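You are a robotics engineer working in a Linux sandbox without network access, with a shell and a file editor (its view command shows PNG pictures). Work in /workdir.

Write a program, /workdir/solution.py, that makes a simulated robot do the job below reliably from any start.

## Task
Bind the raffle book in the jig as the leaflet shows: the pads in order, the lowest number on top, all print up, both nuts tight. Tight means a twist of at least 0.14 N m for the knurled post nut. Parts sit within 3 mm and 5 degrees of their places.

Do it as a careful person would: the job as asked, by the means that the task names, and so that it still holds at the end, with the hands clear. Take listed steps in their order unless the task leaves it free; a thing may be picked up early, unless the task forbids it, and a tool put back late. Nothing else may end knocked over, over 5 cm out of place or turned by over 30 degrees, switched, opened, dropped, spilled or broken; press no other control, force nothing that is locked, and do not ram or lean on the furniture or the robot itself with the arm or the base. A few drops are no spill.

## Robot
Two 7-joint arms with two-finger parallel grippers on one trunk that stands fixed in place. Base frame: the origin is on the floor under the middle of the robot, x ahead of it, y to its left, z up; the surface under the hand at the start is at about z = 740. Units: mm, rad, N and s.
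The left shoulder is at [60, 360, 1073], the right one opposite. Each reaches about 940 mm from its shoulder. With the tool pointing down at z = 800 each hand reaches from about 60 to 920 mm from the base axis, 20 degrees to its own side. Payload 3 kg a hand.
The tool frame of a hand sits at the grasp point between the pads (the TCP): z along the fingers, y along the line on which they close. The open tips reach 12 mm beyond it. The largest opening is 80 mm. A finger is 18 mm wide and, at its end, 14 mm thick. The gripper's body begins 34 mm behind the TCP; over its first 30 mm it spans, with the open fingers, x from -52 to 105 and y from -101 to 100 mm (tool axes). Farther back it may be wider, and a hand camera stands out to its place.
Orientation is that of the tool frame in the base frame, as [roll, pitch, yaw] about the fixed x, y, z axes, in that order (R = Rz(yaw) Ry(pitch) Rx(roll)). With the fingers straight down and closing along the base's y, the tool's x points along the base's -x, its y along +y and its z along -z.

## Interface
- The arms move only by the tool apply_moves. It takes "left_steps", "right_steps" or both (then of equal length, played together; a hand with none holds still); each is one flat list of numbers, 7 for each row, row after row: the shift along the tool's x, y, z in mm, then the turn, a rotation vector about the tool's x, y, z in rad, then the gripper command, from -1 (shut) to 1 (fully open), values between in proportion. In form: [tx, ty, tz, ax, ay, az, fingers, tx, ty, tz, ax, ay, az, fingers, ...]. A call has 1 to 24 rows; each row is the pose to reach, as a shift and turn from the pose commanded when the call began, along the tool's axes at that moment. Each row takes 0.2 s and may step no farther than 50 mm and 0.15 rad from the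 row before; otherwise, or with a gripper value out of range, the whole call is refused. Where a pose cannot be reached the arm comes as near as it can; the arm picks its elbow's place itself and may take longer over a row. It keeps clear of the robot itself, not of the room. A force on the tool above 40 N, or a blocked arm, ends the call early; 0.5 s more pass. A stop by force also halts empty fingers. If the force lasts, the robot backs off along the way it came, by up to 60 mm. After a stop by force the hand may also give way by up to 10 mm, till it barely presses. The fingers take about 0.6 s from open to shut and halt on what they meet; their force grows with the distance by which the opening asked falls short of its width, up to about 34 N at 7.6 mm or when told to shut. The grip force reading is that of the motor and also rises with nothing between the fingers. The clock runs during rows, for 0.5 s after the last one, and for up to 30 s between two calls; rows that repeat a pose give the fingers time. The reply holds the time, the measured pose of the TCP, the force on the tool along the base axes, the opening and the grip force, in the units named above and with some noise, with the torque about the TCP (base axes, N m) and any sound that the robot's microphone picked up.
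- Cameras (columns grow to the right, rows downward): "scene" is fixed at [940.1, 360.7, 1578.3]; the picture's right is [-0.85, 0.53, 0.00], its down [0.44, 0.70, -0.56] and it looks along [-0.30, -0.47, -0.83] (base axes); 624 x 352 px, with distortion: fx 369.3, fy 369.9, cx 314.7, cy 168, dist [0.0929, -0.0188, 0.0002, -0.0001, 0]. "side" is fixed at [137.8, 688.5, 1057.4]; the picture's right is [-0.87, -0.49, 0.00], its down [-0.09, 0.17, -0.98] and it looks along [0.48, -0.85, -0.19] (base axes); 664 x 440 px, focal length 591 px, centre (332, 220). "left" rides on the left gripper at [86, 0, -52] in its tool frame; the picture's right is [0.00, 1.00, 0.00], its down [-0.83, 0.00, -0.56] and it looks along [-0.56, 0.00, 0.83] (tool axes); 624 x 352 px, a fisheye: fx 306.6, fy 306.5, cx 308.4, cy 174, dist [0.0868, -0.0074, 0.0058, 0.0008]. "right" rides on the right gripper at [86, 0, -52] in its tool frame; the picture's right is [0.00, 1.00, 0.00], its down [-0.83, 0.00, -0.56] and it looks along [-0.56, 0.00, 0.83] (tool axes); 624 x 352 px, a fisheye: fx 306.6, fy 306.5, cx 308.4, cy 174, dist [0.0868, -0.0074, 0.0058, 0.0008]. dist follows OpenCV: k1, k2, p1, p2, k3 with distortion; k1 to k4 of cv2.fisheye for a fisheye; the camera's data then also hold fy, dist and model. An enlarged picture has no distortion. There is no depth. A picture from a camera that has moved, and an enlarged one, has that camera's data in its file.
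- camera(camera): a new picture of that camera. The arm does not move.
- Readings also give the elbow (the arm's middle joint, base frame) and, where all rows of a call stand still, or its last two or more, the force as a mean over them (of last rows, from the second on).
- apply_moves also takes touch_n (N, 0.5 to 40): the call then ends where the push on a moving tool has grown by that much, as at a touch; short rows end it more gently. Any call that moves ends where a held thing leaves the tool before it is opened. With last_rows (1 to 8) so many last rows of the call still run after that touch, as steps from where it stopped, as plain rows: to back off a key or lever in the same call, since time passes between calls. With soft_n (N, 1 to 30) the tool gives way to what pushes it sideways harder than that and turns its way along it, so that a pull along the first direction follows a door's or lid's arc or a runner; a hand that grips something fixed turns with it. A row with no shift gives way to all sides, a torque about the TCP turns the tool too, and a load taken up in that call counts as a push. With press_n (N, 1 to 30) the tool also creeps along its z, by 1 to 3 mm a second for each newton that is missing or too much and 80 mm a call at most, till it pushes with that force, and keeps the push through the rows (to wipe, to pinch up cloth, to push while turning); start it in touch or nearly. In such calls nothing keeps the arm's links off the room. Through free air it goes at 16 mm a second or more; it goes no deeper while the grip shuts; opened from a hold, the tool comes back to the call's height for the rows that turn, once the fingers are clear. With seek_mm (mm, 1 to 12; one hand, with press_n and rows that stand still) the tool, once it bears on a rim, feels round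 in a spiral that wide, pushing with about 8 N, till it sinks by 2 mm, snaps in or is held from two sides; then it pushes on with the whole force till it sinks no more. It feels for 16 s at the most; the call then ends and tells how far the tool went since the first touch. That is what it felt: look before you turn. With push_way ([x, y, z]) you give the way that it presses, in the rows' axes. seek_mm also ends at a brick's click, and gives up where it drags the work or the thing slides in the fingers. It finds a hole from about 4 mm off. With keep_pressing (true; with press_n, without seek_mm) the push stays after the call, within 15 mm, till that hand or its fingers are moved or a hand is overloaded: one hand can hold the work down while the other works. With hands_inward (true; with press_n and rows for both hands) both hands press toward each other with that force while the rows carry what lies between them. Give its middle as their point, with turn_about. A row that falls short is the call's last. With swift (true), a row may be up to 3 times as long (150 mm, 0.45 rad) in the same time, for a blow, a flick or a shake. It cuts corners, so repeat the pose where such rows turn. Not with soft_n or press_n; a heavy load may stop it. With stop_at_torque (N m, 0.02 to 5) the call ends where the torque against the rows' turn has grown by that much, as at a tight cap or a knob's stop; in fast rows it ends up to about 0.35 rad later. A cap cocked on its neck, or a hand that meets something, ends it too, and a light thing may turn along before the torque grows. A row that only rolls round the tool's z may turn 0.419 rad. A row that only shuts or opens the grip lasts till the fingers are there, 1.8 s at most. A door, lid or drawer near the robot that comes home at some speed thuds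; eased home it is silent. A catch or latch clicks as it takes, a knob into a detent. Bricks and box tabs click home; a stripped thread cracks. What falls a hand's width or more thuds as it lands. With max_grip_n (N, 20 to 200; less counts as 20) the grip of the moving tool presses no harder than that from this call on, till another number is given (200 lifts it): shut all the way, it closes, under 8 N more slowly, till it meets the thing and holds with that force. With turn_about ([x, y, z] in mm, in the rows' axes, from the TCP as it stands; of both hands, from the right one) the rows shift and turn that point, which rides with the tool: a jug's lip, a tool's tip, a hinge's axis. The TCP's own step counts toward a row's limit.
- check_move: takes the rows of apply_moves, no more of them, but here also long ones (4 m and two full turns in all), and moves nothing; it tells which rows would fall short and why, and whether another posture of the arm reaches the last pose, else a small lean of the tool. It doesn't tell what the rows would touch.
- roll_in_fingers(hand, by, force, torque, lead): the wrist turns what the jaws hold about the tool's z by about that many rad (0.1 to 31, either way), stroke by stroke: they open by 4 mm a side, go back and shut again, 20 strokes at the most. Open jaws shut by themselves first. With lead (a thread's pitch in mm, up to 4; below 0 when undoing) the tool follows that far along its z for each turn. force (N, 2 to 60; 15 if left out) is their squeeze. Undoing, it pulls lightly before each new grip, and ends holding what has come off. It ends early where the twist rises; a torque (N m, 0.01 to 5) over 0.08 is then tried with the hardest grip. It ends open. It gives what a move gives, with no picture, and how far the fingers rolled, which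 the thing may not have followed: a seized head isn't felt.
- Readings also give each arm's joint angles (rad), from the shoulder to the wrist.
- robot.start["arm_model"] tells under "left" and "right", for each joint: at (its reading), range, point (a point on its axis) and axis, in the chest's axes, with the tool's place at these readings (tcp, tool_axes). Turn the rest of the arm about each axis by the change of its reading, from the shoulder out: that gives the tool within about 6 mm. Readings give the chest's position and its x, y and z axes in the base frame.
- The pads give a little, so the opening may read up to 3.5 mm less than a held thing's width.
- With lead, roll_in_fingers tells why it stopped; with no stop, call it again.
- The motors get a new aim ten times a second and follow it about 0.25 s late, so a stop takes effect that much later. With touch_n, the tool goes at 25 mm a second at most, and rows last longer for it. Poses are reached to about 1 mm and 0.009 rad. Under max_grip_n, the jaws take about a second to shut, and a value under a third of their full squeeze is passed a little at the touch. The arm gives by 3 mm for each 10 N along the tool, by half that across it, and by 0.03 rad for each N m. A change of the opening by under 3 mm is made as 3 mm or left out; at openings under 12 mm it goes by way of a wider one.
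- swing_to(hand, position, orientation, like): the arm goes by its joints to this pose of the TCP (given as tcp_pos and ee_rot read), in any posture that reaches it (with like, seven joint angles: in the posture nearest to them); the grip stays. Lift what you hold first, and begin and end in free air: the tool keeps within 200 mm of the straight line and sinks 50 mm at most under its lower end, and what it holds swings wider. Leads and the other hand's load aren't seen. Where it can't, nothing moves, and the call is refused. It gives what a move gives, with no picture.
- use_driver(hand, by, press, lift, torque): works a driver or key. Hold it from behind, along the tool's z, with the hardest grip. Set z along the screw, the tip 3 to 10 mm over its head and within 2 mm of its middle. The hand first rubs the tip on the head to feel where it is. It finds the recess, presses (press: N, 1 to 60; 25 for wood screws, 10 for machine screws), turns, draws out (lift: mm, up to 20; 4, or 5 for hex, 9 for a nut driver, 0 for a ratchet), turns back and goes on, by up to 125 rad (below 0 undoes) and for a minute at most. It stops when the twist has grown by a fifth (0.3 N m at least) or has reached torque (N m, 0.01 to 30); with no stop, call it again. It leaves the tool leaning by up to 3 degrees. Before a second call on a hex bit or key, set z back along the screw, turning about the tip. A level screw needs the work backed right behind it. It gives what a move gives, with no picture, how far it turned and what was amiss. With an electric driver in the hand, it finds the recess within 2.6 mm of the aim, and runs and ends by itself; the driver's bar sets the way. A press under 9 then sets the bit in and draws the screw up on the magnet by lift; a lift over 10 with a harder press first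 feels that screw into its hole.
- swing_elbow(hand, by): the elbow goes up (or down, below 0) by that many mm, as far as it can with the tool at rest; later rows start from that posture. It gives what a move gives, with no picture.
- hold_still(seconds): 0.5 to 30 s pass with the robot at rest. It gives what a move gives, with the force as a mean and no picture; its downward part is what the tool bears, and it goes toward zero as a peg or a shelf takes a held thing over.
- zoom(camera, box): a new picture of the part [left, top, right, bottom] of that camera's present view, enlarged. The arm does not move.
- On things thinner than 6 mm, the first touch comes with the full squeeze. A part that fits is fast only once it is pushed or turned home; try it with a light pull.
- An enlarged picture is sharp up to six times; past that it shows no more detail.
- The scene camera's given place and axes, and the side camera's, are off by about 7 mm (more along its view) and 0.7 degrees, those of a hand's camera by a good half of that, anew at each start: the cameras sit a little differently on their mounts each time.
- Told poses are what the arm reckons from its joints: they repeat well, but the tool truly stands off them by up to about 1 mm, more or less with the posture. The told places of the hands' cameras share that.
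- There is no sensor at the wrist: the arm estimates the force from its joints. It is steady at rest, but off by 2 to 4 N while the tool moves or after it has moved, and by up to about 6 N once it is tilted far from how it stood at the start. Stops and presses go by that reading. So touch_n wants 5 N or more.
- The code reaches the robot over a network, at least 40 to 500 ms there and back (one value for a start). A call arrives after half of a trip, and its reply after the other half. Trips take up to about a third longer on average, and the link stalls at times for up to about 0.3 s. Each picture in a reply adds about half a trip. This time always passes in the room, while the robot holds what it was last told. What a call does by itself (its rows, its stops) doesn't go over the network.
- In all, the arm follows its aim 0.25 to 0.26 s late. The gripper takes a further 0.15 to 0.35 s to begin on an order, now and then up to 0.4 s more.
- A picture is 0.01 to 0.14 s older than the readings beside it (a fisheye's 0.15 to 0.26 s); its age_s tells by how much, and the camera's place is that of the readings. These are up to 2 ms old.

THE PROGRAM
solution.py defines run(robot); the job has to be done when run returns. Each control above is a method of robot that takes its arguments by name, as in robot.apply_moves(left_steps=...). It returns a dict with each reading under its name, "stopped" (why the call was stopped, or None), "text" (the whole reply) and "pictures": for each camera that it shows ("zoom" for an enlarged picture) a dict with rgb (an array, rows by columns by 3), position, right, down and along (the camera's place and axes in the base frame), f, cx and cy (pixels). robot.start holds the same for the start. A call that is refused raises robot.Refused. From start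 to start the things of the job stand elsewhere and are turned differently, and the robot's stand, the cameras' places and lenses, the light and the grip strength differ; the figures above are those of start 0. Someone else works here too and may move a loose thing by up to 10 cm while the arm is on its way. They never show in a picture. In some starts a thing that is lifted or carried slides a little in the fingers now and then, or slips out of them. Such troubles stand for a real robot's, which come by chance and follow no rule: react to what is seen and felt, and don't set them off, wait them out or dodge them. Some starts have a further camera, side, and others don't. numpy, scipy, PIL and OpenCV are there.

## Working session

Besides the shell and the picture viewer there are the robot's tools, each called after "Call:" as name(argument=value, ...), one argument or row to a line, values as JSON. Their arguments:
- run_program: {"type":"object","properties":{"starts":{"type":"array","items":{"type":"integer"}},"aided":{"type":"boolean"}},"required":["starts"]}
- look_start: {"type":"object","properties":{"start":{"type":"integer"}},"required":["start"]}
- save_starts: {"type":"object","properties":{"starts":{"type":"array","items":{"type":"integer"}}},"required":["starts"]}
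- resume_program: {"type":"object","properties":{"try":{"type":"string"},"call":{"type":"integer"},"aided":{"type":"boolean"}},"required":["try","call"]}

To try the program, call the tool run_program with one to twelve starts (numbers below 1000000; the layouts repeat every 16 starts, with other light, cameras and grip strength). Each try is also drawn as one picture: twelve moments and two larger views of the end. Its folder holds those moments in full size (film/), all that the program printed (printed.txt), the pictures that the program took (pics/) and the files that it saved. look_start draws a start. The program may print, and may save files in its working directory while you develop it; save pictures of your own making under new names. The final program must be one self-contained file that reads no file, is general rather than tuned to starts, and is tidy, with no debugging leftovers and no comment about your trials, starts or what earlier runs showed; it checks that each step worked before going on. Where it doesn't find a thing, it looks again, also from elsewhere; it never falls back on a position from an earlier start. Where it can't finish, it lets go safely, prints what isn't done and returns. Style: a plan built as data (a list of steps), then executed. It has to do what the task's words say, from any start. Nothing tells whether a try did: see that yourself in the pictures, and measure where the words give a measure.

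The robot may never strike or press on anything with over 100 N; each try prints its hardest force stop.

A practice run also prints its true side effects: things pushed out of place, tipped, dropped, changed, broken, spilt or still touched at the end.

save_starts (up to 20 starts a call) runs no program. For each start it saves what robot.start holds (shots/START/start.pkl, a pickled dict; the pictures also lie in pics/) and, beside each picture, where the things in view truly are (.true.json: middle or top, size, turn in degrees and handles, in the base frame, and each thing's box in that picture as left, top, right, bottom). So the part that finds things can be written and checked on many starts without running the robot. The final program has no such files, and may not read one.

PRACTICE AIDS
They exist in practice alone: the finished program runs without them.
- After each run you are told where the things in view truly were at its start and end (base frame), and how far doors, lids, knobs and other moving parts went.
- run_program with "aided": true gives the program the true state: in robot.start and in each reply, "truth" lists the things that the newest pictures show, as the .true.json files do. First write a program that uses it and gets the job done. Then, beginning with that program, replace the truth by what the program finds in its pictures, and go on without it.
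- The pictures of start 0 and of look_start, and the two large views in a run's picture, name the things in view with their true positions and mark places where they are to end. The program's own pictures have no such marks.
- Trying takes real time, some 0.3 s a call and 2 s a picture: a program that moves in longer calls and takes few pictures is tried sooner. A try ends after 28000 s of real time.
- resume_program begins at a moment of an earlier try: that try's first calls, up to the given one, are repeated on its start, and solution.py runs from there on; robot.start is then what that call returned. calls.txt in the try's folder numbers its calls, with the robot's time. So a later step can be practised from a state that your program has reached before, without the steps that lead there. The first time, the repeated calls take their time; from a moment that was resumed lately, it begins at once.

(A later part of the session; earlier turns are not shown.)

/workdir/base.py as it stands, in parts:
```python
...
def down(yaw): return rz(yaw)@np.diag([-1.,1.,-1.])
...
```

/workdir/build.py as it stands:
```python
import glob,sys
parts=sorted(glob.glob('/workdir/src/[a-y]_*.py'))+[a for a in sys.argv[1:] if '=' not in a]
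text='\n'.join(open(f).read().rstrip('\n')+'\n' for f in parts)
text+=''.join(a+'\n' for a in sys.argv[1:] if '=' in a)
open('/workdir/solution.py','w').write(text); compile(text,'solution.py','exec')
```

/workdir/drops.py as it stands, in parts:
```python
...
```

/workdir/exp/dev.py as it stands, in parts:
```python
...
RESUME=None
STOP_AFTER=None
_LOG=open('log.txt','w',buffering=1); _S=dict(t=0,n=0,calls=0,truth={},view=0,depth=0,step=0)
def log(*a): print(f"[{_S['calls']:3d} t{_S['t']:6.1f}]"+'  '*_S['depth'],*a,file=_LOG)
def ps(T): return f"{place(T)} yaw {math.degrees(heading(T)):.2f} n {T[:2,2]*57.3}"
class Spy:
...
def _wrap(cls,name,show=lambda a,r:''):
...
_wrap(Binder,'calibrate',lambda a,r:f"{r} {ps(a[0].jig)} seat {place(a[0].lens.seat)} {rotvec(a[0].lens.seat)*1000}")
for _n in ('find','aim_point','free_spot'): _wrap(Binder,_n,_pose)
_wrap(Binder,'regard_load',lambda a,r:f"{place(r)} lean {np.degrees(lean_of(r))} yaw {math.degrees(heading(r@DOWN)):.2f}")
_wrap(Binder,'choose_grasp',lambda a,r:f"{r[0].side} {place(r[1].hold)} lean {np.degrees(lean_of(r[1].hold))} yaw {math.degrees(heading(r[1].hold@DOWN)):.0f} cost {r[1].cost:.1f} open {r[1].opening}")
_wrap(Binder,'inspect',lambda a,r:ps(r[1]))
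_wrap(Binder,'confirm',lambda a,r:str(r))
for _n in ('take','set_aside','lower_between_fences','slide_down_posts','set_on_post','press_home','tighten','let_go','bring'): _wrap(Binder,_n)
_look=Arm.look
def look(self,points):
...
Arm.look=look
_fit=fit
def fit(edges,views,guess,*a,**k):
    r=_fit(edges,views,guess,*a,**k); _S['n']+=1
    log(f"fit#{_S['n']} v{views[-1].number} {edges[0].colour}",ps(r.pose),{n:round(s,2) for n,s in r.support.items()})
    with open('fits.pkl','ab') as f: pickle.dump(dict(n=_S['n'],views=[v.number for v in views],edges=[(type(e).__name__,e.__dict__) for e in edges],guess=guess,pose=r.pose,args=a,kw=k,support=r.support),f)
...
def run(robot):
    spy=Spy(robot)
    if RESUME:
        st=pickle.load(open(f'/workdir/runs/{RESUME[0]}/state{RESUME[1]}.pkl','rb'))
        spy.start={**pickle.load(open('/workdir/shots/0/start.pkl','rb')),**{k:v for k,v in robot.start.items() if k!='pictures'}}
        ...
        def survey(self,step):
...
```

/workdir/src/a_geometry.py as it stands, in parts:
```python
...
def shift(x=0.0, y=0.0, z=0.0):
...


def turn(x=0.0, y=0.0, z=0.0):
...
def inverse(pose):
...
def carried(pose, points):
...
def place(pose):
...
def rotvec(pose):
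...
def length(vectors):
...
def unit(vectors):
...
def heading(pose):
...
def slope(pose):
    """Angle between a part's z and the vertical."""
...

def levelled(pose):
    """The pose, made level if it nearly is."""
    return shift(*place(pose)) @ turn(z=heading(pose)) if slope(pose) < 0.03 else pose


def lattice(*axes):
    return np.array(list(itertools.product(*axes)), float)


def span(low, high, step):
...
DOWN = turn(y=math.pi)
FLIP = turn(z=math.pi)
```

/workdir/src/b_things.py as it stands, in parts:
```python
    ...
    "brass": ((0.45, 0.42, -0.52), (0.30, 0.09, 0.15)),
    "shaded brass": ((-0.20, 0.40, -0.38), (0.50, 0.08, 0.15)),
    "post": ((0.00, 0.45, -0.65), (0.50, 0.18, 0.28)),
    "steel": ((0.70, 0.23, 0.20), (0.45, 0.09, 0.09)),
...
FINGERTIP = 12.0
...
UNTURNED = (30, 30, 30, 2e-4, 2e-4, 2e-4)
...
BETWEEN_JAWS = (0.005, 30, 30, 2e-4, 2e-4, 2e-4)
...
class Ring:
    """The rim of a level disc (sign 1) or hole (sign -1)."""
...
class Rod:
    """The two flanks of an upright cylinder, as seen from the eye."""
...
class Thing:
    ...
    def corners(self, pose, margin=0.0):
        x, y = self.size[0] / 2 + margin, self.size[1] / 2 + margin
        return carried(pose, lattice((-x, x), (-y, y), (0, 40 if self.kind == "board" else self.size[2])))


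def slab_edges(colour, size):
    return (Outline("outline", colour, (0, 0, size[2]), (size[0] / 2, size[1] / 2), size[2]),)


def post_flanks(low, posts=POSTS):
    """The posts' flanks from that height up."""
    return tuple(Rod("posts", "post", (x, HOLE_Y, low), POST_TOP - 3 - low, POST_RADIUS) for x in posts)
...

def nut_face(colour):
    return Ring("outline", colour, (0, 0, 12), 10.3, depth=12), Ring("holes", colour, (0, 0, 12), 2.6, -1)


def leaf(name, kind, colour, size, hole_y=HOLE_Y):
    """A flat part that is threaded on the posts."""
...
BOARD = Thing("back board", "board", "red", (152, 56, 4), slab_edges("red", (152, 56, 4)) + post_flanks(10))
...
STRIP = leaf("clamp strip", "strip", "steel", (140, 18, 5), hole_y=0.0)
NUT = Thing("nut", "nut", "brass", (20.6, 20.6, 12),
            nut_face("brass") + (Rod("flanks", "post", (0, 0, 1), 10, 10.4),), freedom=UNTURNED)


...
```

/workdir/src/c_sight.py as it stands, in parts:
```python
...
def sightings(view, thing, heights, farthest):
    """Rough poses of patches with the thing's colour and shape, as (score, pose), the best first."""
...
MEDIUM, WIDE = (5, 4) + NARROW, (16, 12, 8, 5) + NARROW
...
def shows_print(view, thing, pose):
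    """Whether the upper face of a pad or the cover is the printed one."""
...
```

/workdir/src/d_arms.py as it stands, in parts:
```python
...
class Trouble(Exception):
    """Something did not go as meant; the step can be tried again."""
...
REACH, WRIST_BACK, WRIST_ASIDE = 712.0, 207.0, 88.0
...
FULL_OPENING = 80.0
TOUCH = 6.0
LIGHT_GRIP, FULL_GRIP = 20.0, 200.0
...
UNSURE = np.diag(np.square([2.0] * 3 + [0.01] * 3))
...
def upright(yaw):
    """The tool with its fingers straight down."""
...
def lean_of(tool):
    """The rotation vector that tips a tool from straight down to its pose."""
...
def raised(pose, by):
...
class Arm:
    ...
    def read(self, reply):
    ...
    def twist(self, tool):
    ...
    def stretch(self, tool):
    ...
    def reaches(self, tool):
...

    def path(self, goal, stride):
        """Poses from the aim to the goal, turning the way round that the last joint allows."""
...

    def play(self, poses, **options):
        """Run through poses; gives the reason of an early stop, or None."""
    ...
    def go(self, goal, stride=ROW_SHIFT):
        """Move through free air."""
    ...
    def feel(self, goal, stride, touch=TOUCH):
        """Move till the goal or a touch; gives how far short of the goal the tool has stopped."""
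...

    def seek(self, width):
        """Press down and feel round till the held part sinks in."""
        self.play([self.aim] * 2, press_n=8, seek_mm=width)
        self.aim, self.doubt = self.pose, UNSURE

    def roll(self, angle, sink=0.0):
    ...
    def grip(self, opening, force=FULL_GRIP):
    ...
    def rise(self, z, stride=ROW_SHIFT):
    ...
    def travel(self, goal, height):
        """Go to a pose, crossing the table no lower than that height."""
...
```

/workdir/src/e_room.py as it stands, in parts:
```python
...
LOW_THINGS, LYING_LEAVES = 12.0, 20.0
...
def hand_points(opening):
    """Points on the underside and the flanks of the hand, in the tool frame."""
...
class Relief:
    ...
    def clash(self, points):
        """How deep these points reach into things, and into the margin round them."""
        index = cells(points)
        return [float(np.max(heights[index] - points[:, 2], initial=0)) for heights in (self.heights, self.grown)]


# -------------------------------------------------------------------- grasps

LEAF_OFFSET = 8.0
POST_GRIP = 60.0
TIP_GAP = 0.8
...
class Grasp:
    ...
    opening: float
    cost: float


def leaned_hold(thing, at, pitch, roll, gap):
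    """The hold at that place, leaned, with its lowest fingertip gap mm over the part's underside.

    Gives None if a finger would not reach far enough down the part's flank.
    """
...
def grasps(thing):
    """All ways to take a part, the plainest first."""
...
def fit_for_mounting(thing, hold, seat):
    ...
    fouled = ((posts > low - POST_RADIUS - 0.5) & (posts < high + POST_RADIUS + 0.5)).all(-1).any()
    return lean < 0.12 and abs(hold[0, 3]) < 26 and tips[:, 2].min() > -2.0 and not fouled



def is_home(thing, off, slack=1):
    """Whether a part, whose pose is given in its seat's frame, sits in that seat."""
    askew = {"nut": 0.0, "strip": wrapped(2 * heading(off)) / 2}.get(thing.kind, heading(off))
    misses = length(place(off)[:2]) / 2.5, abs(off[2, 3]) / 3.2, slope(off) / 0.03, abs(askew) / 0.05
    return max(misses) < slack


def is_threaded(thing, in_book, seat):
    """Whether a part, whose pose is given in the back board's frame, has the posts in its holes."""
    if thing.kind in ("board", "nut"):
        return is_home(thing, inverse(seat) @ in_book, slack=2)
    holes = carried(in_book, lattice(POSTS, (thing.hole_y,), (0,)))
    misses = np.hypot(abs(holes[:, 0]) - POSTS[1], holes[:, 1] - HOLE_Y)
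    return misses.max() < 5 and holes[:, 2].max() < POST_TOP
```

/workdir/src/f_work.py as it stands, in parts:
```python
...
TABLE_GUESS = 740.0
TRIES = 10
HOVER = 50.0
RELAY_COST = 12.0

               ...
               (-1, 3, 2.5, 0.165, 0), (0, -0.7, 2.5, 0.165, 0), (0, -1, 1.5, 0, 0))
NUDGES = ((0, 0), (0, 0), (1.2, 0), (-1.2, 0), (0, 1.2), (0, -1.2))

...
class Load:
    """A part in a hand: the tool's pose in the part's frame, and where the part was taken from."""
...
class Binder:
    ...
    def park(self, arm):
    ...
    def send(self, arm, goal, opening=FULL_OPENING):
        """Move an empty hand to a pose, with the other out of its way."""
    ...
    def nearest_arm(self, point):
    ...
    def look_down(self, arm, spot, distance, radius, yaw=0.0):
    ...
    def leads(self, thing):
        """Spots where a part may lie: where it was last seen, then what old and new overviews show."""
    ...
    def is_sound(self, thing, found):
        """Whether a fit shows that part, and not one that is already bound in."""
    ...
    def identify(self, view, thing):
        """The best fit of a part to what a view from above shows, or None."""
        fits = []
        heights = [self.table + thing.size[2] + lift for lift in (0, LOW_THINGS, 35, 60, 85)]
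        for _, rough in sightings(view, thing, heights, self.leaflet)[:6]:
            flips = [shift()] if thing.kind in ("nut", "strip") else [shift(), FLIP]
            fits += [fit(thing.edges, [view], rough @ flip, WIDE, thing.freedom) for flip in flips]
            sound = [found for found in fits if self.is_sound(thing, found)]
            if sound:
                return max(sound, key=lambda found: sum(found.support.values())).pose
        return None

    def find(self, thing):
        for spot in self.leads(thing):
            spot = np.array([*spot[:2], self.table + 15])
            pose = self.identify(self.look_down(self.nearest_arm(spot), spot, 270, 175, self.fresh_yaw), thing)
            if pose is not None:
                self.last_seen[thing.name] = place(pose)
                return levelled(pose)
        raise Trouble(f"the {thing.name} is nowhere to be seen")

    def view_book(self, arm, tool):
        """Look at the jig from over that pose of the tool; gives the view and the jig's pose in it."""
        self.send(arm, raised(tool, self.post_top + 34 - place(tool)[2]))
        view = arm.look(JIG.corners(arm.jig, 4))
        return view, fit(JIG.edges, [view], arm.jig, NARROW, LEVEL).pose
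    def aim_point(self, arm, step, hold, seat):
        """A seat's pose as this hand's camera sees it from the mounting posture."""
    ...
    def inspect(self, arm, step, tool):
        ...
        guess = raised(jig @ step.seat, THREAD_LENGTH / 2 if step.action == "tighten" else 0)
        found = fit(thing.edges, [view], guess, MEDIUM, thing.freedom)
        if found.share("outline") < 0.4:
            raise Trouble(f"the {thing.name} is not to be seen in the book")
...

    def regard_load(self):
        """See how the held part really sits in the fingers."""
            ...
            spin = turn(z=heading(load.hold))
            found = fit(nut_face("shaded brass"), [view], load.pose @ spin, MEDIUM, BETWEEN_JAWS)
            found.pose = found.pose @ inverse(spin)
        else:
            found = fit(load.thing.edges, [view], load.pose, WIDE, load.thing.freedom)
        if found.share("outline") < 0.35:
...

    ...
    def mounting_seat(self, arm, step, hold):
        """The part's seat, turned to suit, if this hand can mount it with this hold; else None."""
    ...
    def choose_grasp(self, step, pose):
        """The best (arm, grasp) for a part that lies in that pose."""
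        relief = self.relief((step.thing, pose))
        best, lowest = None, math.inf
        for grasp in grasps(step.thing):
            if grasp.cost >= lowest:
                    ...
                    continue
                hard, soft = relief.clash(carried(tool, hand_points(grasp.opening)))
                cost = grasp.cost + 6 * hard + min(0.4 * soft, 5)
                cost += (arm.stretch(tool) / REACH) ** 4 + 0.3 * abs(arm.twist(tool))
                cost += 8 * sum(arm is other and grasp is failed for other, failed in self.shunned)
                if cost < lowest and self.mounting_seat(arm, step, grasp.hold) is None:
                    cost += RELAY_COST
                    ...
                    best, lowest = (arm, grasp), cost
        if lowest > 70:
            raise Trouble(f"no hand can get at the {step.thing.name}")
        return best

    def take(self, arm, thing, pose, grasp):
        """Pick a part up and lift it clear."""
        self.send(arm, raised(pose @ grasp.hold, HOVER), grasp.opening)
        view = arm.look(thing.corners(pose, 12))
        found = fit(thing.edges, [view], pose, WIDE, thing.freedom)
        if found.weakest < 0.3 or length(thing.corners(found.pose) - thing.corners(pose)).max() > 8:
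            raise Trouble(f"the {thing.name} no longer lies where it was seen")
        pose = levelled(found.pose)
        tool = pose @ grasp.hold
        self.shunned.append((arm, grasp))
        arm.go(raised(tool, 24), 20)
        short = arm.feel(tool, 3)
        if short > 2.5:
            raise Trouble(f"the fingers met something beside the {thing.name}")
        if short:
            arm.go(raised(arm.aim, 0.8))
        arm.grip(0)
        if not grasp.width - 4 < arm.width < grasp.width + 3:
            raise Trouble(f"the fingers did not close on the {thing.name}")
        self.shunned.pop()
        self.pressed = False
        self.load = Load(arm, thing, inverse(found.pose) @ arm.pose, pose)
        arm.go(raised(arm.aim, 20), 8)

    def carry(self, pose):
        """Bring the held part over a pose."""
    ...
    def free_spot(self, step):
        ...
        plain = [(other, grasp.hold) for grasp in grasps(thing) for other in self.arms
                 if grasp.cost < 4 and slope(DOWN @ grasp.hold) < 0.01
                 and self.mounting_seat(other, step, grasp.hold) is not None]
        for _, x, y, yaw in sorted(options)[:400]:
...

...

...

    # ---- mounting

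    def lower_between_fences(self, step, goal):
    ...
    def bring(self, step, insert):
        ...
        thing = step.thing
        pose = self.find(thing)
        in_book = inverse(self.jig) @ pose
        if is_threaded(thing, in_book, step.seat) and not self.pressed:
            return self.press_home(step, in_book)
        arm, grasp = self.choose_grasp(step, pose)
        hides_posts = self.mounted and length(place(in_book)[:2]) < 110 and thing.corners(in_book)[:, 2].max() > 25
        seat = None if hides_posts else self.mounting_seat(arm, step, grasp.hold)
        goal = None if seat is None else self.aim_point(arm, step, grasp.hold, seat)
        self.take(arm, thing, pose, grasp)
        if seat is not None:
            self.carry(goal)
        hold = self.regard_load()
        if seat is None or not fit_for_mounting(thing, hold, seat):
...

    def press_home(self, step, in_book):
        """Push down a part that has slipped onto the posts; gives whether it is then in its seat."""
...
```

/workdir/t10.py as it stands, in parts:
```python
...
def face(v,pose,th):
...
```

```bash
cd /workdir && python - <<'EOF'
def edit(p,*pairs):
    s=open(p).read()
    for a,b in pairs:
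        assert s.count(a)==1,(p,a,s.count(a)); s=s.replace(a,b)
    open(p,'w').write(s)
edit('src/a_geometry.py',('''def levelled(pose):
    """The pose, made level if it nearly is."""
    return shift(*place(pose)) @ turn(z=heading(pose)) if slope(pose) < 0.03 else pose
''','''def levelled(pose):
    return shift(*place(pose)) @ turn(z=heading(pose))
'''))
edit('src/b_things.py',('''    "shaded brass": ((-0.20, 0.40, -0.38), (0.50, 0.08, 0.15)),
''',''),('''def nut_face(colour):
    return Ring("outline", colour, (0, 0, 12), 10.3, depth=12), Ring("holes", colour, (0, 0, 12), 2.6, -1)


''',''),('''NUT = Thing("nut", "nut", "brass", (20.6, 20.6, 12),
            nut_face("brass") + (Rod("flanks", "post", (0, 0, 1), 10, 10.4),), freedom=UNTURNED)
''','''NUT_FACE = Ring("outline", "brass", (0, 0, 12), 10.3, depth=12), Ring("holes", "brass", (0, 0, 12), 2.6, -1)
NUT = Thing("nut", "nut", "brass", (20.6, 20.6, 12), NUT_FACE + (Rod("flanks", "post", (0, 0, 1), 10, 10.4),),
            freedom=UNTURNED)
'''),('''(0, 40 if self.kind == "board" else self.size[2])))
''','''(0, 40 if self.kind == "board" else self.size[2])))

    def underside(self, pose):
        return carried(pose, lattice(*(span(-side / 2, side / 2, 4) for side in self.size[:2]), (0,)))

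    def settled(self, pose):
        """The pose, made level if it nearly is."""
        return levelled(pose) if np.ptp(self.underside(pose)[:, 2]) < 4 else pose
'''))
edit('src/d_arms.py',('''    def seek(self, width):
        """Press down and feel round till the held part sinks in."""
        self.play([self.aim] * 2, press_n=8, seek_mm=width)
        self.aim, self.doubt = self.pose, UNSURE
''','''    def press(self, poses, **options):
        """Run through poses while pressing down."""
        self.play(poses, press_n=PRESS, **options)
        self.aim, self.doubt = self.pose, UNSURE

    def seek(self, width):
        """Feel round till the held part sinks in."""
        self.press([self.aim] * 2, seek_mm=width)

    def drag(self, move):
        self.press(self.path(shift(*move) @ self.aim, 6), push_way=(-self.aim[2, :3]).tolist())
'''),('TOUCH = 6.0','TOUCH, PRESS = 6.0, 8.0'))
edit('src/e_room.py',('''not fouled



def is_home''','''not fouled


def roomier_move(thing, pose, relief, table):
    """The level move that takes a part most easily to where the fingers find room beside it."""
    underside, flat = thing.underside(pose), raised(levelled(pose), table - place(pose)[2])
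    hands = [carried(flat @ grasp.hold, hand_points(grasp.opening)) for grasp in grasps(thing) if grasp.is_square]

    def effort(move):
        blocked = max(relief.clash(underside + part * move)[0] for part in (0.25, 0.5, 0.75, 1))
        return 2 * blocked + min(relief.clash(hand + move)[1] for hand in hands) + length(move) / 10

    moves = lattice(range(-80, 81, 10), range(-80, 81, 10), (0,))
    return min(moves[length(moves) >= 20], key=effort)


def is_home'''),('''    cost: float

''','''    cost: float

    @property
    def is_square(self):
        return slope(DOWN @ self.hold) < 0.01

'''),('''        return [float(np.max(heights[index] - points[:, 2], initial=0)) for heights in (self.heights, self.grown)]
''','''        return [float(np.max(heights[index] - points[:, 2], initial=0)) for heights in (self.heights, self.grown)]

    def crowding(self, tool, opening):
        """What it costs to put the hand there."""
        hard, soft = self.clash(carried(tool, hand_points(opening)))
        return 6 * hard + min(0.4 * soft, 5)
'''))
edit('src/f_work.py',
('TRIES = 10','TRIES = 15'),
('RELAY_COST = 12.0','RELAY_COST, CRAMPED = 12.0, 60.0'),
('''        fits = []
        heights = [self.table + thing.size[2] + lift for lift in (0, LOW_THINGS, 35, 60, 85)]
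        for _, rough in sightings(view, thing, heights, self.leaflet)[:6]:
            flips = [shift()] if thing.kind in ("nut", "strip") else [shift(), FLIP]
            fits += [fit(thing.edges, [view], rough @ flip, WIDE, thing.freedom) for flip in flips]
            sound = [found for found in fits if self.is_sound(thing, found)]
            if sound:
                return max(sound, key=lambda found: sum(found.support.values())).pose
        return None

    def find(self, thing):
        for spot in self.leads(thing):
            spot = np.array([*spot[:2], self.table + 15])
            pose = self.identify(self.look_down(self.nearest_arm(spot), spot, 270, 175, self.fresh_yaw), thing)
            if pose is not None:
                self.last_seen[thing.name] = place(pose)
                return levelled(pose)
''','''        heights = [self.table + thing.size[2] + lift for lift in (0, LOW_THINGS, 35, 60, 85)]
        roughs = sightings(view, thing, heights, self.leaflet)[:6]
        rolls = (0,) if thing is NUT else (0, 0.9, -0.9)
        flips = [shift()] if thing in (NUT, STRIP) else [shift(), FLIP]
        fits = []
        for roll, (_, rough) in itertools.product(rolls, roughs):
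            tried = [fit(thing.edges, [view], rough @ turn(x=roll) @ flip, WIDE, thing.freedom) for flip in flips]
            fits += [found for found in tried if self.is_sound(thing, found)]
            if any(found.weakest > 0.75 for found in fits):
                break
        return max(fits, key=lambda found: found.merit).pose if fits else None

    def find(self, thing):
        """A part's pose, taking its upper face for its top, and whether that face is the wrong one."""
        for spot in self.leads(thing):
            spot = np.array([*spot[:2], self.table + 15])
            view = self.look_down(self.nearest_arm(spot), spot, 270, 175, self.fresh_yaw)
            pose = self.identify(view, thing)
            if pose is not None:
                self.last_seen[thing.name] = place(pose)
                return thing.settled(pose), thing.kind in ("pad", "cover") and not shows_print(view, thing, pose)
'''),
('''        found = fit(thing.edges, [view], guess, MEDIUM, thing.freedom)
''','''        found = refit(thing.edges, view, guess, thing.freedom)
'''),
('''fit(nut_face("shaded brass"), [view], load.pose @ spin, MEDIUM, BETWEEN_JAWS)''','''refit(NUT_FACE, view, load.pose @ spin, BETWEEN_JAWS)'''),
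('''fit(load.thing.edges, [view], load.pose, WIDE, load.thing.freedom)''','''refit(load.thing.edges, view, load.pose, load.thing.freedom)'''),
('''        """The best (arm, grasp) for a part that lies in that pose."""
        relief = self.relief((step.thing, pose))
        best, lowest = None, math.inf
''','''        """The best (arm, grasp) for a part that lies in that pose, or None if all are too cramped."""
        relief = self.relief((step.thing, pose))
        best, lowest = None, CRAMPED
'''),
('''                hard, soft = relief.clash(carried(tool, hand_points(grasp.opening)))
                cost = grasp.cost + 6 * hard + min(0.4 * soft, 5)
                cost += (arm.stretch(tool) / REACH) ** 4 + 0.3 * abs(arm.twist(tool))
                cost += 8 * sum(arm is other and grasp is failed for other, failed in self.shunned)
''','''                cost = grasp.cost + relief.crowding(tool, grasp.opening) + arm.strain(tool)
                cost += 8 * sum(is_alike(tool, failed) for failed in self.shunned)
'''),
('''        if lowest > 70:
            raise Trouble(f"no hand can get at the {step.thing.name}")
        return best
''','''        return best
'''),
('''        view = arm.look(thing.corners(pose, 12))
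        found = fit(thing.edges, [view], pose, WIDE, thing.freedom)
''','''        self.shunned.append(pose @ grasp.hold)
        found = refit(thing.edges, arm.look(thing.corners(pose, 12)), pose, thing.freedom)
'''),
('''        pose = levelled(found.pose)
        tool = pose @ grasp.hold
        self.shunned.append((arm, grasp))
        arm.go(raised(tool, 24), 20)
        short = arm.feel(tool, 3)
        if short > 2.5:
            raise Trouble(f"the fingers met something beside the {thing.name}")
        if short:
            arm.go(raised(arm.aim, 0.8))
''','''        pose = thing.settled(found.pose)
        tool = pose @ grasp.hold
        arm.go(raised(tool, 24), 20)
        short = arm.feel(raised(tool, -1.5), 3)
        if short > 4:
            raise Trouble(f"the fingers met something beside the {thing.name}")
        arm.go(raised(tool, max(0.0, short - 1.5 + TIP_GAP)))
'''),
('''        self.shunned.pop()
        self.pressed = False
''','''        self.shunned, self.pressed = [], False
'''),
('''                 if grasp.cost < 4 and slope(DOWN @ grasp.hold) < 0.01
                 and self.mounting_seat''','''                 if grasp.cost < 4 and grasp.is_square and self.mounting_seat'''),
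('''    # ---- mounting
''','''    # ---- righting a part that has fallen badly

    def choose_touch(self, spots, move, relief):
        """The best (arm, tool pose) to set the shut fingertips on one of these spots and make a move from there."""
        best, lowest = None, math.inf
        for lean, (rank, spot), yaw in itertools.product(TOUCH_LEANS, enumerate(spots), np.arange(8) * math.pi / 4):
            tool = shift(*spot) @ turn(*lean) @ upright(yaw) @ shift(z=-FINGERTIP)
            ends = tool, shift(*move) @ tool
            cost = 14 * length(lean) + 0.5 * rank + max(relief.crowding(raised(end, 3), 0) for end in ends)
            for arm in self.arms:
                if cost + arm.strain(tool) < lowest and all(arm.reaches(raised(end, 100)) for end in ends):
                    best, lowest = (arm, tool), cost + arm.strain(tool)
        if lowest > CRAMPED:
            raise Trouble("no hand can get at the part")
        return best

    def dislodge(self, thing, pose):
        """Shift a part that no hand can take: push it over if it stands on edge, else drag it to a roomier spot."""
        relief, (long, wide, thick) = self.relief((thing, pose)), thing.size
        on_edge = abs(pose[2, 1]) > 0.65
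        if on_edge:
            move = 60 * unit(pose[:3, 2] * [1, 1, 0])
            crest = lattice(long * np.array([0, -1, 1, -2, 2]) / 6, (math.copysign(wide / 2, pose[2, 1]),), (0,))
            spots = carried(pose, crest) - move / 3 - [0, 0, 6]
        else:
            move = roomier_move(thing, pose, relief, self.table)
            spots = carried(pose, lattice((0, -long / 6, long / 6), (0, -wide / 5, wide / 5), (thick,)))
        arm, tool = self.choose_touch(spots, move, relief)
        self.shunned, self.last_seen[thing.name] = [], place(pose) + move
        self.send(arm, raised(tool, HOVER), 0)
        arm.go(raised(tool, 20), 20)
        if on_edge:
            arm.feel(tool, 3)
            arm.feel(shift(*move) @ arm.aim, 5, 2 * TOUCH)
        elif arm.feel(raised(tool, -12), 3):
            arm.drag(move)
        arm.rise(self.clear_height, 20)

    def turn_over(self):
        """Pass the held part to the other hand, which takes it from its other face."""
        giver, thing = self.load.arm, self.load.thing
        taker, = (arm for arm in self.arms if arm is not giver)
        meeting = shift(*MEETING, self.table + 240) @ turn(x=-giver.sign * math.pi / 2) @ DOWN
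        giver.travel(meeting, place(meeting)[2])
        self.regard_load()
        pose = self.load.pose @ shift(z=thing.size[2]) @ turn(y=math.pi)
        given = inverse(pose) @ giver.pose
        beside = given[0, 3] - math.copysign(40, given[0, 3])
        tool = pose @ shift(beside, 0, FINGERTIP - 3) @ upright(0 if given[0, 0] < 0 else math.pi)
        taker.opening, empty = FULL_OPENING, taker
        try:
            taker.go(tool @ shift(z=-HOVER))
            taker.go(tool, 8)
            taker.grip(0)
            if not taker.holds(thing.size[1]):
                raise Trouble(f"the other hand did not close on the {thing.name}")
            self.load, empty = Load(taker, thing, inverse(pose) @ taker.pose, self.load.origin), giver
        finally:
            empty.grip(FULL_OPENING)
            empty.go(empty.aim @ shift(z=-2 * HOVER), 15)
            self.park(empty)

    # ---- mounting
'''),
('''        if not grasp.width - 4 < arm.width < grasp.width + 3:''','''        if not arm.holds(grasp.width):'''),
('''        pose = self.find(thing)
        in_book = inverse(self.jig) @ pose
        if is_threaded(thing, in_book, step.seat) and not self.pressed:
            return self.press_home(step, in_book)
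        arm, grasp = self.choose_grasp(step, pose)
        hides_posts = self.mounted and length(place(in_book)[:2]) < 110 and thing.corners(in_book)[:, 2].max() > 25
        seat = None if hides_posts else self.mounting_seat(arm, step, grasp.hold)
        goal = None if seat is None else self.aim_point(arm, step, grasp.hold, seat)
        self.take(arm, thing, pose, grasp)
        if seat is not None:
            self.carry(goal)
''','''        pose, print_down = self.find(thing)
        in_book = inverse(self.jig) @ pose
        if is_threaded(thing, in_book, step.seat) and not print_down and not self.pressed:
            return self.press_home(step, in_book)
        choice = self.choose_grasp(step, pose)
        if choice is None or (len(self.shunned) > 1 and thing is not BOARD):
            self.dislodge(thing, pose)
            return False
        arm, grasp = choice
        hides_posts = self.mounted and length(place(in_book)[:2]) < 110 and thing.corners(in_book)[:, 2].max() > 25
        seat = None if hides_posts or print_down else self.mounting_seat(arm, step, grasp.hold)
        goal = None if seat is None else self.aim_point(arm, step, grasp.hold, seat)
        self.take(arm, thing, pose, grasp)
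        if print_down:
            self.turn_over()
        elif seat is not None:
            self.carry(goal)
'''),
('''NUDGES = ''','''MEETING = (520, 0)
TOUCH_LEANS = lattice((0, -0.25, 0.25, -0.5, 0.5), (0, -0.25, 0.25, -0.5, 0.5), (0,))
NUDGES = '''),
)
edit('src/d_arms.py',('''    def path(self, goal, stride):''','''    def strain(self, tool):
        return (self.stretch(tool) / REACH) ** 4 + 0.3 * abs(self.twist(tool))

    def holds(self, width):
        return width - 4 < self.width < width + 3

    def path(self, goal, stride):'''))
edit('src/a_geometry.py',('''def lattice(*axes):''','''def is_alike(pose, other):
    return length(place(pose) - place(other)) < 12 and length(rotvec(inverse(pose) @ other)) < 0.3


def lattice(*axes):'''))
edit('exp/dev.py',("for _n in ('find','aim_point','free_spot'): _wrap(Binder,_n,_pose)","for _n in ('aim_point','free_spot'): _wrap(Binder,_n,_pose)\n_wrap(Binder,'find',lambda a,r:ps(r[0])+(' PRINTDOWN' if r[1] else ''))\n_wrap(Binder,'choose_touch',lambda a,r:f\"{r[0].side} {place(r[1])} lean {np.degrees(lean_of(r[1]))} move {a[1]}\")"),
 ("_wrap(Binder,'choose_grasp',lambda a,r:f","_wrap(Binder,'choose_grasp',lambda a,r:'None' if r is None else f"),
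 ("'let_go','bring')","'let_go','bring','dislodge','turn_over')"),
 ('''_fit=fit
def fit(edges,views,guess,*a,**k):
    r=_fit(edges,views,guess,*a,**k); _S['n']+=1
''','''_fit=fit; _refit=refit
def refit(edges,view,guess,freedom):
    _S['quiet']=1; r=_refit(edges,view,guess,freedom); _S['quiet']=0
    return _note(r,edges,[view],guess,(None,freedom),{})
def fit(edges,views,guess,*a,**k):
    r=_fit(edges,views,guess,*a,**k)
    return r if _S.get('quiet') or (r.weakest<0.3 and a[0]==WIDE and len(views)==1) else _note(r,edges,views,guess,a,k)
def _note(r,edges,views,guess,a,k):
    _S['n']+=1
'''))
edit('drops.py',("        elif re.search(r'\\] +set_aside',l): out.append('aside')","        elif re.search(r'\\] +set_aside',l): out.append('aside')\n        elif re.search(r'\\] +dislodge',l): out.append('DISLODGE')\n        elif re.search(r'\\] +turn_over',l): out.append('TURN')"))
EOF
python build.py exp/dev.py && for s in 7 9 12 15 16 21 22 26 27; do echo $s $(grep -E "STEP|DROP" runs/020_start$s/log.txt | tail -2 | cut -c1-70 | tr '\n' ' '); done
```

```text
7 [318 t 571.9] ==== STEP 6 thread the yellow pad on the posts leaflet 8 [338 t 607.6] DROP yellow pad left 36 [([47, -3, 58], 48)]
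9 [177 t 316.3] ==== STEP 3 thread the blue pad on the posts leaflet 876 [198 t 351.1] DROP blue pad left 0 [([-6, -69, 0], 165)]
12 [397 t 719.0] ==== STEP 8 thread the cover on the posts leaflet 878.0 [420 t 763.1] DROP cover left 72 [([44, 71, -4], 167)]
15 [468 t 864.4] ==== STEP 9 thread the clamp strip on the posts leaflet [488 t 899.5] DROP clamp strip left 32 [([-1, 74, -10], 180)]
16 [313 t 580.4] ==== STEP 7 thread the white pad on the posts leaflet 87 [334 t 618.9] DROP white pad left 38 [([-28, 81, 4], 165)]
21 [237 t 481.0] ==== STEP 4 thread the green pad on the posts leaflet 87 [257 t 520.2] DROP green pad left 0 [([4, -66, 4], 169)]
22 [123 t 202.3] ==== STEP 3 thread the blue pad on the posts leaflet 980 [144 t 237.5] DROP blue pad left 0 [([12, -75, -2], 167)]
26 [163 t 271.9] ==== STEP 3 thread the blue pad on the posts leaflet 878 [184 t 305.7] DROP blue pad left 0 [([-14, -67, -2], 164)]
27 [121 t 218.8] ==== STEP 3 thread the blue pad on the posts leaflet 980 [142 t 256.3] DROP blue pad left 40 [([-42, 1, 38], 67)]
```

```bash
cd /workdir && python - <<'EOF'
p='exp/dev.py'; s=open(p).read()
s=s.replace("""    spy=Spy(robot)
    if RESUME:""","""    global RESUME,STOP_AFTER
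    spy=Spy(robot)
    if RESUME=='auto':
        import glob,re
        t=robot.start.get('t') or robot.hold_still(seconds=0.5)['t']; best=[]
        for f in glob.glob('/workdir/runs/0[2-9]*/log.txt'):
            step=None
            if os.path.samefile(f,'log.txt'): continue
            for l in open(f):
                m=re.search(r'==== STEP (\\d+)',l)
                if m: step=int(m[1])
                if (m or ' DROP ' in l) and step and os.path.exists(f.replace('log.txt',f'state{step}.pkl')): best.append((round(abs(float(re.search(r't *([\\d.]+)\\]',l)[1])-t),1),f.split('/')[-2],step))
        _,name,step=min(best); RESUME=(name,step); STOP_AFTER=step+MORE; log('resuming',min(best))
    if RESUME:""").replace("STOP_AFTER=None\n","STOP_AFTER=None\nMORE=0\n")
open(p,'w').write(s)
EOF
python build.py exp/dev.py 'RESUME="auto"'; sed -n '198p' runs/020_start9/calls.txt; sed -n '142p' runs/020_start27/calls.txt
```

```text
198 351.4 s camera
142 256.9 s camera
```

Call:
resume_program(
  try="020_start9",
  call=198,
  aided=true,
)

```text
start 9: the program ran to its end; ended at 526 s after 88 calls; force stops 0; side effects: none; picture: runs/022_start9/film.png
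truly, at the start (base frame, mm): back board with posts middle [518.0, 124.0, 789.0], turned 45.0 degrees; orange ticket pad middle [534.0, -350.0, 756.0], turned -77.0 degrees; blue ticket pad middle [717.0, 121.0, 756.0], turned -104.0 degrees; green ticket pad middle [449.0, -367.0, 756.0], turned -78.0 degrees; pink ticket pad middle [632.0, 139.0, 756.0], turned -101.0 degrees; yellow ticket pad middle [620.0, -333.0, 756.0], turned -81.0 degrees; white ticket pad middle [802.0, 103.0, 756.0], turned -101.0 degrees; lettered cover board middle [705.0, -316.0, 754.0], turned -79.0 degrees; clamp strip middle [766.0, -62.0, 754.0], turned -73.0 degrees; knurled post nut middle [484.0, -152.0, 746.0], turned -130.0 degrees; knurled post nut middle [688.0, -14.0, 746.0], turned 124.0 degrees; pad rest middle [577.0, -342.0, 746.0], turned -79.0 degrees; pad rest middle [674.0, 130.0, 746.0], turned -102.0 degrees; strip rest middle [766.0, -62.0, 746.0], turned -73.0 degrees; leaflet middle [974.0, -120.0, 873.0], turned -90.0 degrees
truly, at the end (base frame, mm): back board with posts middle [604.0, -120.0, 789.0], turned -90.0 degrees; orange ticket pad middle [604.0, -120.0, 760.0], turned -90.0 degrees; blue ticket pad middle [604.0, -120.0, 768.0], turned -90.0 degrees; green ticket pad middle [449.0, -367.0, 756.0], turned -78.0 degrees; pink ticket pad middle [632.0, 139.0, 756.0], turned -101.0 degrees; yellow ticket pad middle [620.0, -333.0, 756.0], turned -81.0 degrees; white ticket pad middle [802.0, 103.0, 756.0], turned -101.0 degrees; lettered cover board middle [705.0, -316.0, 754.0], turned -79.0 degrees; clamp strip middle [766.0, -62.0, 754.0], turned -73.0 degrees; knurled post nut middle [484.0, -152.0, 746.0], turned -130.0 degrees; knurled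 post nut middle [688.0, -14.0, 746.0], turned 124.0 degrees; pad rest middle [577.0, -342.0, 746.0], turned -79.0 degrees
thread the blue pad on the posts: the fingers met something beside the blue pad
thread the blue pad on the posts: the fingers met something beside the blue pad
not done: thread the green pad on the posts
not done: thread the pink pad on the posts
not done: thread the yellow pad on the posts
not done: thread the white pad on the posts
not done: thread the cover on the posts
not done: thread the clamp strip on the posts
not done: put a nut on the left post
not done: tighten the left nut
not done: put a nut on the right post
not done: tighten the right nut
not done: make sure that the left nut is still tight
```

```bash
cd /workdir && head -3 runs/022_start9/log.txt | cut -c1-150; python lg.py 022_start9 2 | grep -v "fit#" | cut -c1-160 | head -64
```

```text
[  0 t   0.0] resuming (0.3, '020_start9', 3)
[  0 t   0.0] ==== STEP 3 thread the blue pad on the posts leaflet 876.0 table 739.9869475815613
[  0 t   0.0] bring thread the blue pad on the posts 
0 resuming (0.3, 020_start9, 3)
0 ==== STEP 3 thread the blue pad on the posts leaflet 876.0 table 739.9869475815613
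5 => find [537.15 -110.14 746.45] yaw 87.64 n [-13.41 0.78] PRINTDOWN
5 => choose_grasp right [-8. 0.43 14.02] lean [-2.58 -0. -0. ] yaw 0 cost 2.0 open 68
5 take right blue pad
10 . appl r 9 ~ [534.2, -118.3, 766.1] F [-2.0, -0.1, 3.0] w 68.0 stopped in row 8 TOUCH
10 TROUBLE the fingers met something beside the blue pad
10 TROUBLE the fingers met something beside the blue pad
10 let_go thread the blue pad on the posts
13 => find [537.21 -110.31 745.57] yaw 87.70 n [-13.76 -0.08] PRINTDOWN
13 => choose_grasp left [8. 0.43 14.02] lean [-2.58 0. 0. ] yaw 180 cost 2.0 open 68
13 take left blue pad
19 . appl l 9 ~ [534.0, -102.9, 766.8] F [-0.5, 1.0, 1.0] w 68.0 stopped in row 8 TOUCH
19 TROUBLE the fingers met something beside the blue pad
19 TROUBLE the fingers met something beside the blue pad
19 let_go thread the blue pad on the posts
23 => find [536.95 -110.18 747. ] yaw 87.65 n [-12.84 0.62] PRINTDOWN
23 => choose_grasp left [-8. 0.43 14.02] lean [-2.58 0. 0. ] yaw 180 cost 3.4 open 68
23 dislodge blue pad
23 => choose_touch right [535.16 -110.1 766.79] lean [0. -0. 0.] move [-10. 60. 0.]
27 . appl r 11 ~ [534.4, -110.7, 769.4] F [-0.9, -0.7, 2.8] w 0.0 stopped in row 8 TOUCH
28 . appl r 11 {press_n: 8.0, push_way: [-0.0, 0.002592650685221863, 0.9999966390755642]} [524.6, -50.0, 764.5] F [0.1, -1.1, 1.2] w 0.0
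31 => find [525.75 -54.4 739. ] yaw 87.80 n [0. 0.] PRINTDOWN
31 => choose_grasp left [58. -0. 12.8] lean [0. 0. 0.] yaw 180 cost 4.2 open 68
31 take left blue pad
37 . appl l 9 ~ [528.7, 2.6, 752.6] F [0.0, 1.7, 1.9] w 68.0 stopped in row 9 TOUCH
39 . appl l 2 {max_grip_n: 200.0} [526.3, 2.3, 753.3] F [0.3, 2.1, 0.2] w 54.6 g 41.0
40 turn_over
44 => regard_load [58.67 -0.37 13.95] lean [0.54 -0.05 0. ] yaw 179.63
47 . appl r 2 {max_grip_n: 200.0} [558.1, -14.6, 979.8] F [-3.3, -4.8, 2.0] w 54.2 g 41.1
48 . appl l 2 {max_grip_n: 200.0} [519.7, 0.3, 980.0] F [3.1, 1.1, 3.0] w 80.1 g 0.1
51 => regard_load [-21.24 0.14 11.4 ] lean [-0.56 0.48 0. ] yaw 2.98
51 set_aside thread the blue pad on the posts
51 => free_spot [400. -140. 739.99] yaw -63.64 n [0. 0.]
55 . appl r 4 ~ [389.9, -121.0, 760.4] F [-0.5, -0.8, 1.8] w 54.2
56 . appl r 8 ~ [390.0, -120.8, 752.7] F [-1.6, -1.3, 2.9] w 54.2 stopped in row 8 TOUCH
57 . appl r 2 {max_grip_n: 200.0} [390.0, -120.8, 752.8] F [-0.9, -0.5, 1.5] w 68.2 g 0.0
61 => find [398.17 -138.04 738.71] yaw -63.03 n [0. 0.]
61 => choose_grasp right [8. -0. 12.8] lean [0. 0. 0.] yaw 180 cost 0.0 open 68
64 => aim_point [604.57 -119.72 763.29] yaw -92.35 n [0.01 -0.03]
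64 take right blue pad
70 . appl r 9 ~ [402.4, -146.0, 752.3] F [-0.7, -0.2, 3.2] w 68.0 stopped in row 9 TOUCH
72 . appl r 2 {max_grip_n: 200.0} [401.9, -145.5, 752.8] F [-0.5, 0.0, 2.2] w 54.4 g 41.7
76 => regard_load [7.45 -0.14 14.54] lean [0.44 -0.14 0. ] yaw -179.80
76 slide_down_posts thread the blue pad on the posts
78 . appl r 10 ~ [604.0, -126.8, 830.1] F [-0.7, -1.4, 2.1] w 54.4
79 => regard_load [7.13 -0.34 14.24] lean [0.58 -0.13 0. ] yaw -179.79
80 . appl r 10 ~ [604.7, -127.0, 781.4] F [-0.8, -1.1, 1.7] w 54.4
81 . appl r 5 ~ [604.9, -127.1, 777.6] F [0.0, -0.8, 1.9] w 54.4
82 . appl r 2 {max_grip_n: 200.0} [604.8, -127.0, 777.5] F [0.1, -0.7, 2.0] w 68.3 g 0.0
86 => inspect [-0.12 -0.32 -0.81] yaw 0.03 n [0.41 0.52]
86 => confirm True
86 truth {name: blue ticket pad, centre: [604.0, -120.0, 768.0], size: [150.0, 55.0, 8.0], yaw: -90.0, tilt: 0, foot_top_z: [764.0, 772.0]}
86 let_go thread the green pad on the posts
```

View /workdir/runs/022_start9/film.png

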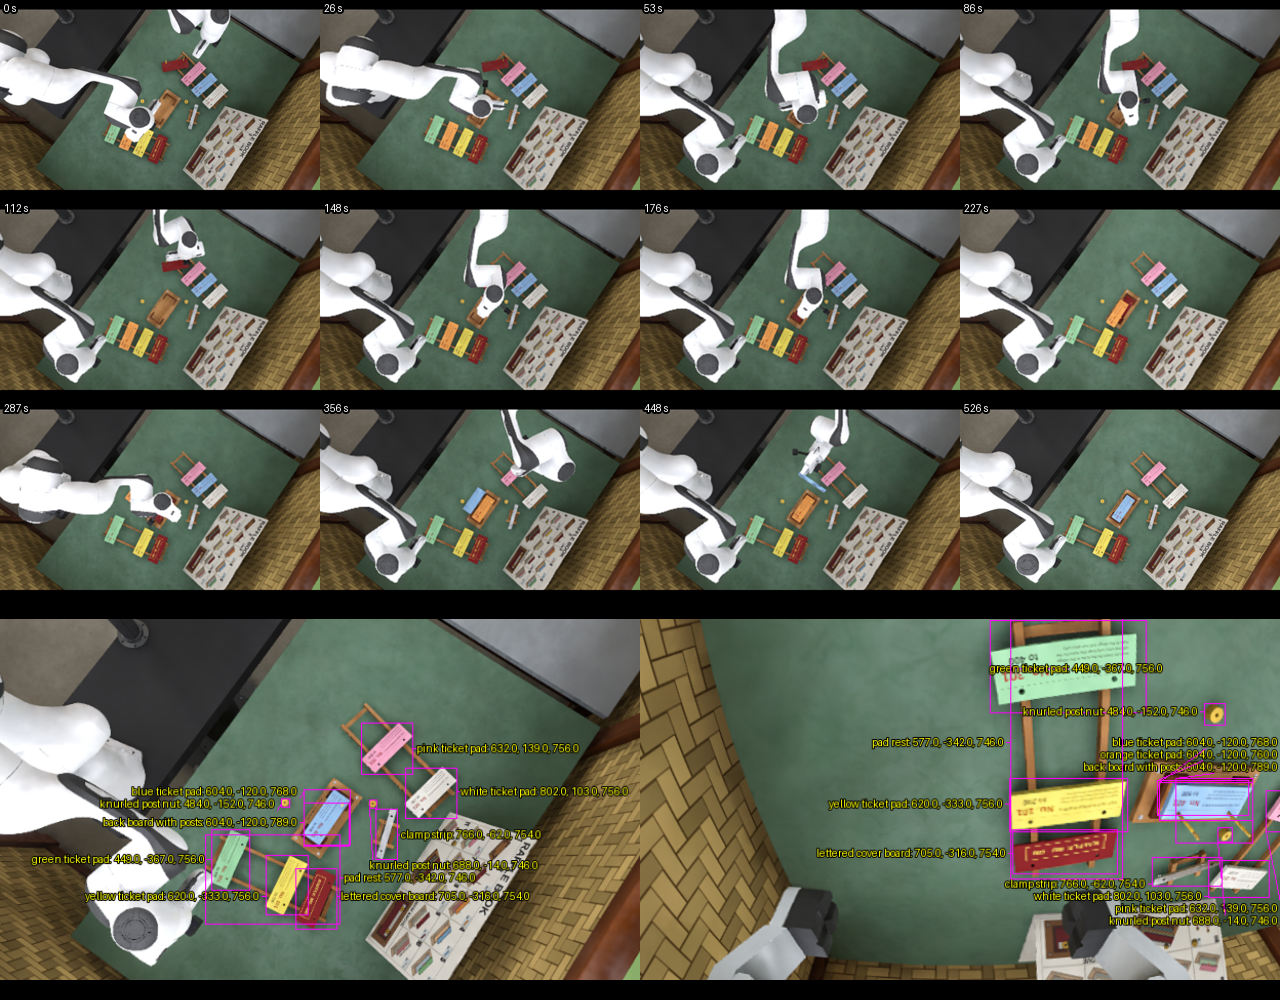

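```bash
cd /workdir && cat >> exp/dev.py <<'EOF'
_print0=print
def print(*a,**k):
    if 'file' in k or not RESUME or not str(a[0]).startswith('not done'): _print0(*a,**k)
EOF
python build.py exp/dev.py 'RESUME="auto"'
```

```text
(no output)
```

Call:
resume_program(
  try="020_start27",
  call=142,
  aided=true,
)

```text
start 27: the program ran to its end; ended at 451 s after 92 calls; force stops 0; side effects: none; picture: runs/023_start27/film.png
truly, at the start (base frame, mm): back board with posts middle [493.0, 277.0, 787.0], turned -53.0 degrees; orange ticket pad middle [629.0, -252.0, 756.0], turned -93.0 degrees; blue ticket pad middle [724.0, 208.0, 756.0], turned -104.0 degrees; green ticket pad middle [542.0, -245.0, 756.0], turned -94.0 degrees; pink ticket pad middle [639.0, 227.0, 756.0], turned -101.0 degrees; yellow ticket pad middle [715.0, -259.0, 756.0], turned -97.0 degrees; white ticket pad middle [809.0, 189.0, 756.0], turned -101.0 degrees; lettered cover board middle [802.0, -267.0, 754.0], turned -95.0 degrees; clamp strip middle [756.0, -89.0, 754.0], turned -88.0 degrees; knurled post nut middle [782.0, 26.0, 746.0], turned -137.0 degrees; knurled post nut middle [564.0, -100.0, 746.0], turned 174.0 degrees; strip rest middle [756.0, -89.0, 746.0], turned -88.0 degrees; pad rest middle [671.0, -256.0, 746.0], turned -95.0 degrees; pad rest middle [681.0, 218.0, 746.0], turned -102.0 degrees; leaflet middle [1024.0, -20.0, 873.0], turned -90.0 degrees
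truly, at the end (base frame, mm): back board with posts middle [654.0, -20.0, 789.0], turned -90.0 degrees; orange ticket pad middle [654.0, -20.0, 760.0], turned -90.0 degrees; blue ticket pad middle [654.0, -20.0, 768.0], turned -90.0 degrees; green ticket pad middle [542.0, -245.0, 756.0], turned -94.0 degrees; pink ticket pad middle [638.0, 229.0, 756.0], turned -102.0 degrees; yellow ticket pad middle [715.0, -259.0, 756.0], turned -97.0 degrees; white ticket pad middle [809.0, 189.0, 756.0], turned -101.0 degrees; lettered cover board middle [802.0, -267.0, 754.0], turned -95.0 degrees; clamp strip middle [756.0, -89.0, 754.0], turned -88.0 degrees; knurled post nut middle [782.0, 26.0, 746.0], turned -137.0 degrees; knurled post nut middle [564.0, -100.0, 746.0], turned 174.0 degrees; pad rest middle [671.0, -256.0, 746.0], turned -95.0 degrees; pad rest middle [681.0, 218.0, 746.0], turned -102.0 degrees
```

Call:
resume_program(
  try="020_start7",
  call=338,
  aided=true,
)

```text
start 7: the program ran to its end; ended at 923 s after 158 calls; force stops 0; side effects: none; picture: runs/024_start7/film.png
truly, at the start (base frame, mm): back board with posts middle [472.0, -93.0, 777.0], turned -94.0 degrees; orange ticket pad middle [547.0, -331.0, 756.0], turned -89.0 degrees; blue ticket pad middle [693.0, 140.0, 756.0], turned -84.0 degrees; green ticket pad middle [460.0, -330.0, 756.0], turned -90.0 degrees; pink ticket pad middle [607.0, 128.0, 756.0], turned -80.0 degrees; yellow ticket pad middle [634.0, -333.0, 756.0], turned -93.0 degrees; white ticket pad middle [779.0, 152.0, 756.0], turned -81.0 degrees; lettered cover board middle [721.0, -334.0, 754.0], turned -91.0 degrees; clamp strip middle [763.0, -129.0, 754.0], turned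 -80.0 degrees; knurled post nut middle [707.0, -207.0, 746.0], turned 25.0 degrees; knurled post nut middle [482.0, -211.0, 746.0], turned 176.0 degrees; pad rest middle [590.0, -332.0, 746.0], turned -91.0 degrees; pad rest middle [649.0, 134.0, 746.0], turned -82.0 degrees; strip rest middle [763.0, -129.0, 746.0], turned -80.0 degrees
truly, at the end (base frame, mm): back board with posts middle [606.0, -120.0, 789.0], turned -90.0 degrees; orange ticket pad middle [606.0, -121.0, 760.0], turned -90.0 degrees; blue ticket pad middle [606.0, -121.0, 768.0], turned -90.0 degrees; green ticket pad middle [606.0, -121.0, 776.0], turned -90.0 degrees; pink ticket pad middle [606.0, -120.0, 784.0], turned -90.0 degrees; yellow ticket pad middle [602.0, -167.0, 811.0], turned -85.0 degrees; white ticket pad middle [779.0, 152.0, 756.0], turned -81.0 degrees; lettered cover board middle [721.0, -334.0, 754.0], turned -91.0 degrees; clamp strip middle [763.0, -129.0, 754.0], turned -80.0 degrees; knurled post nut middle [707.0, -207.0, 746.0], turned 25.0 degrees; knurled post nut middle [386.0, -200.0, 746.0], turned -136.0 degrees; pad rest middle [590.0, -332.0, 746.0], turned -91.0 degrees
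put a nut on the left post: the nut no longer lies where it was seen
put a nut on the left post: the fingers did not close on the nut
put a nut on the left post: the nut no longer lies where it was seen
put a nut on the left post: the nut no longer lies where it was seen
put a nut on the left post: the nut no longer lies where it was seen
put a nut on the left post: the nut no longer lies where it was seen
put a nut on the left post: the nut no longer lies where it was seen
put a nut on the left post: the nut no longer lies where it was seen
put a nut on the left post: the nut no longer lies where it was seen
put a nut on the left post: the nut no longer lies where it was seen
```

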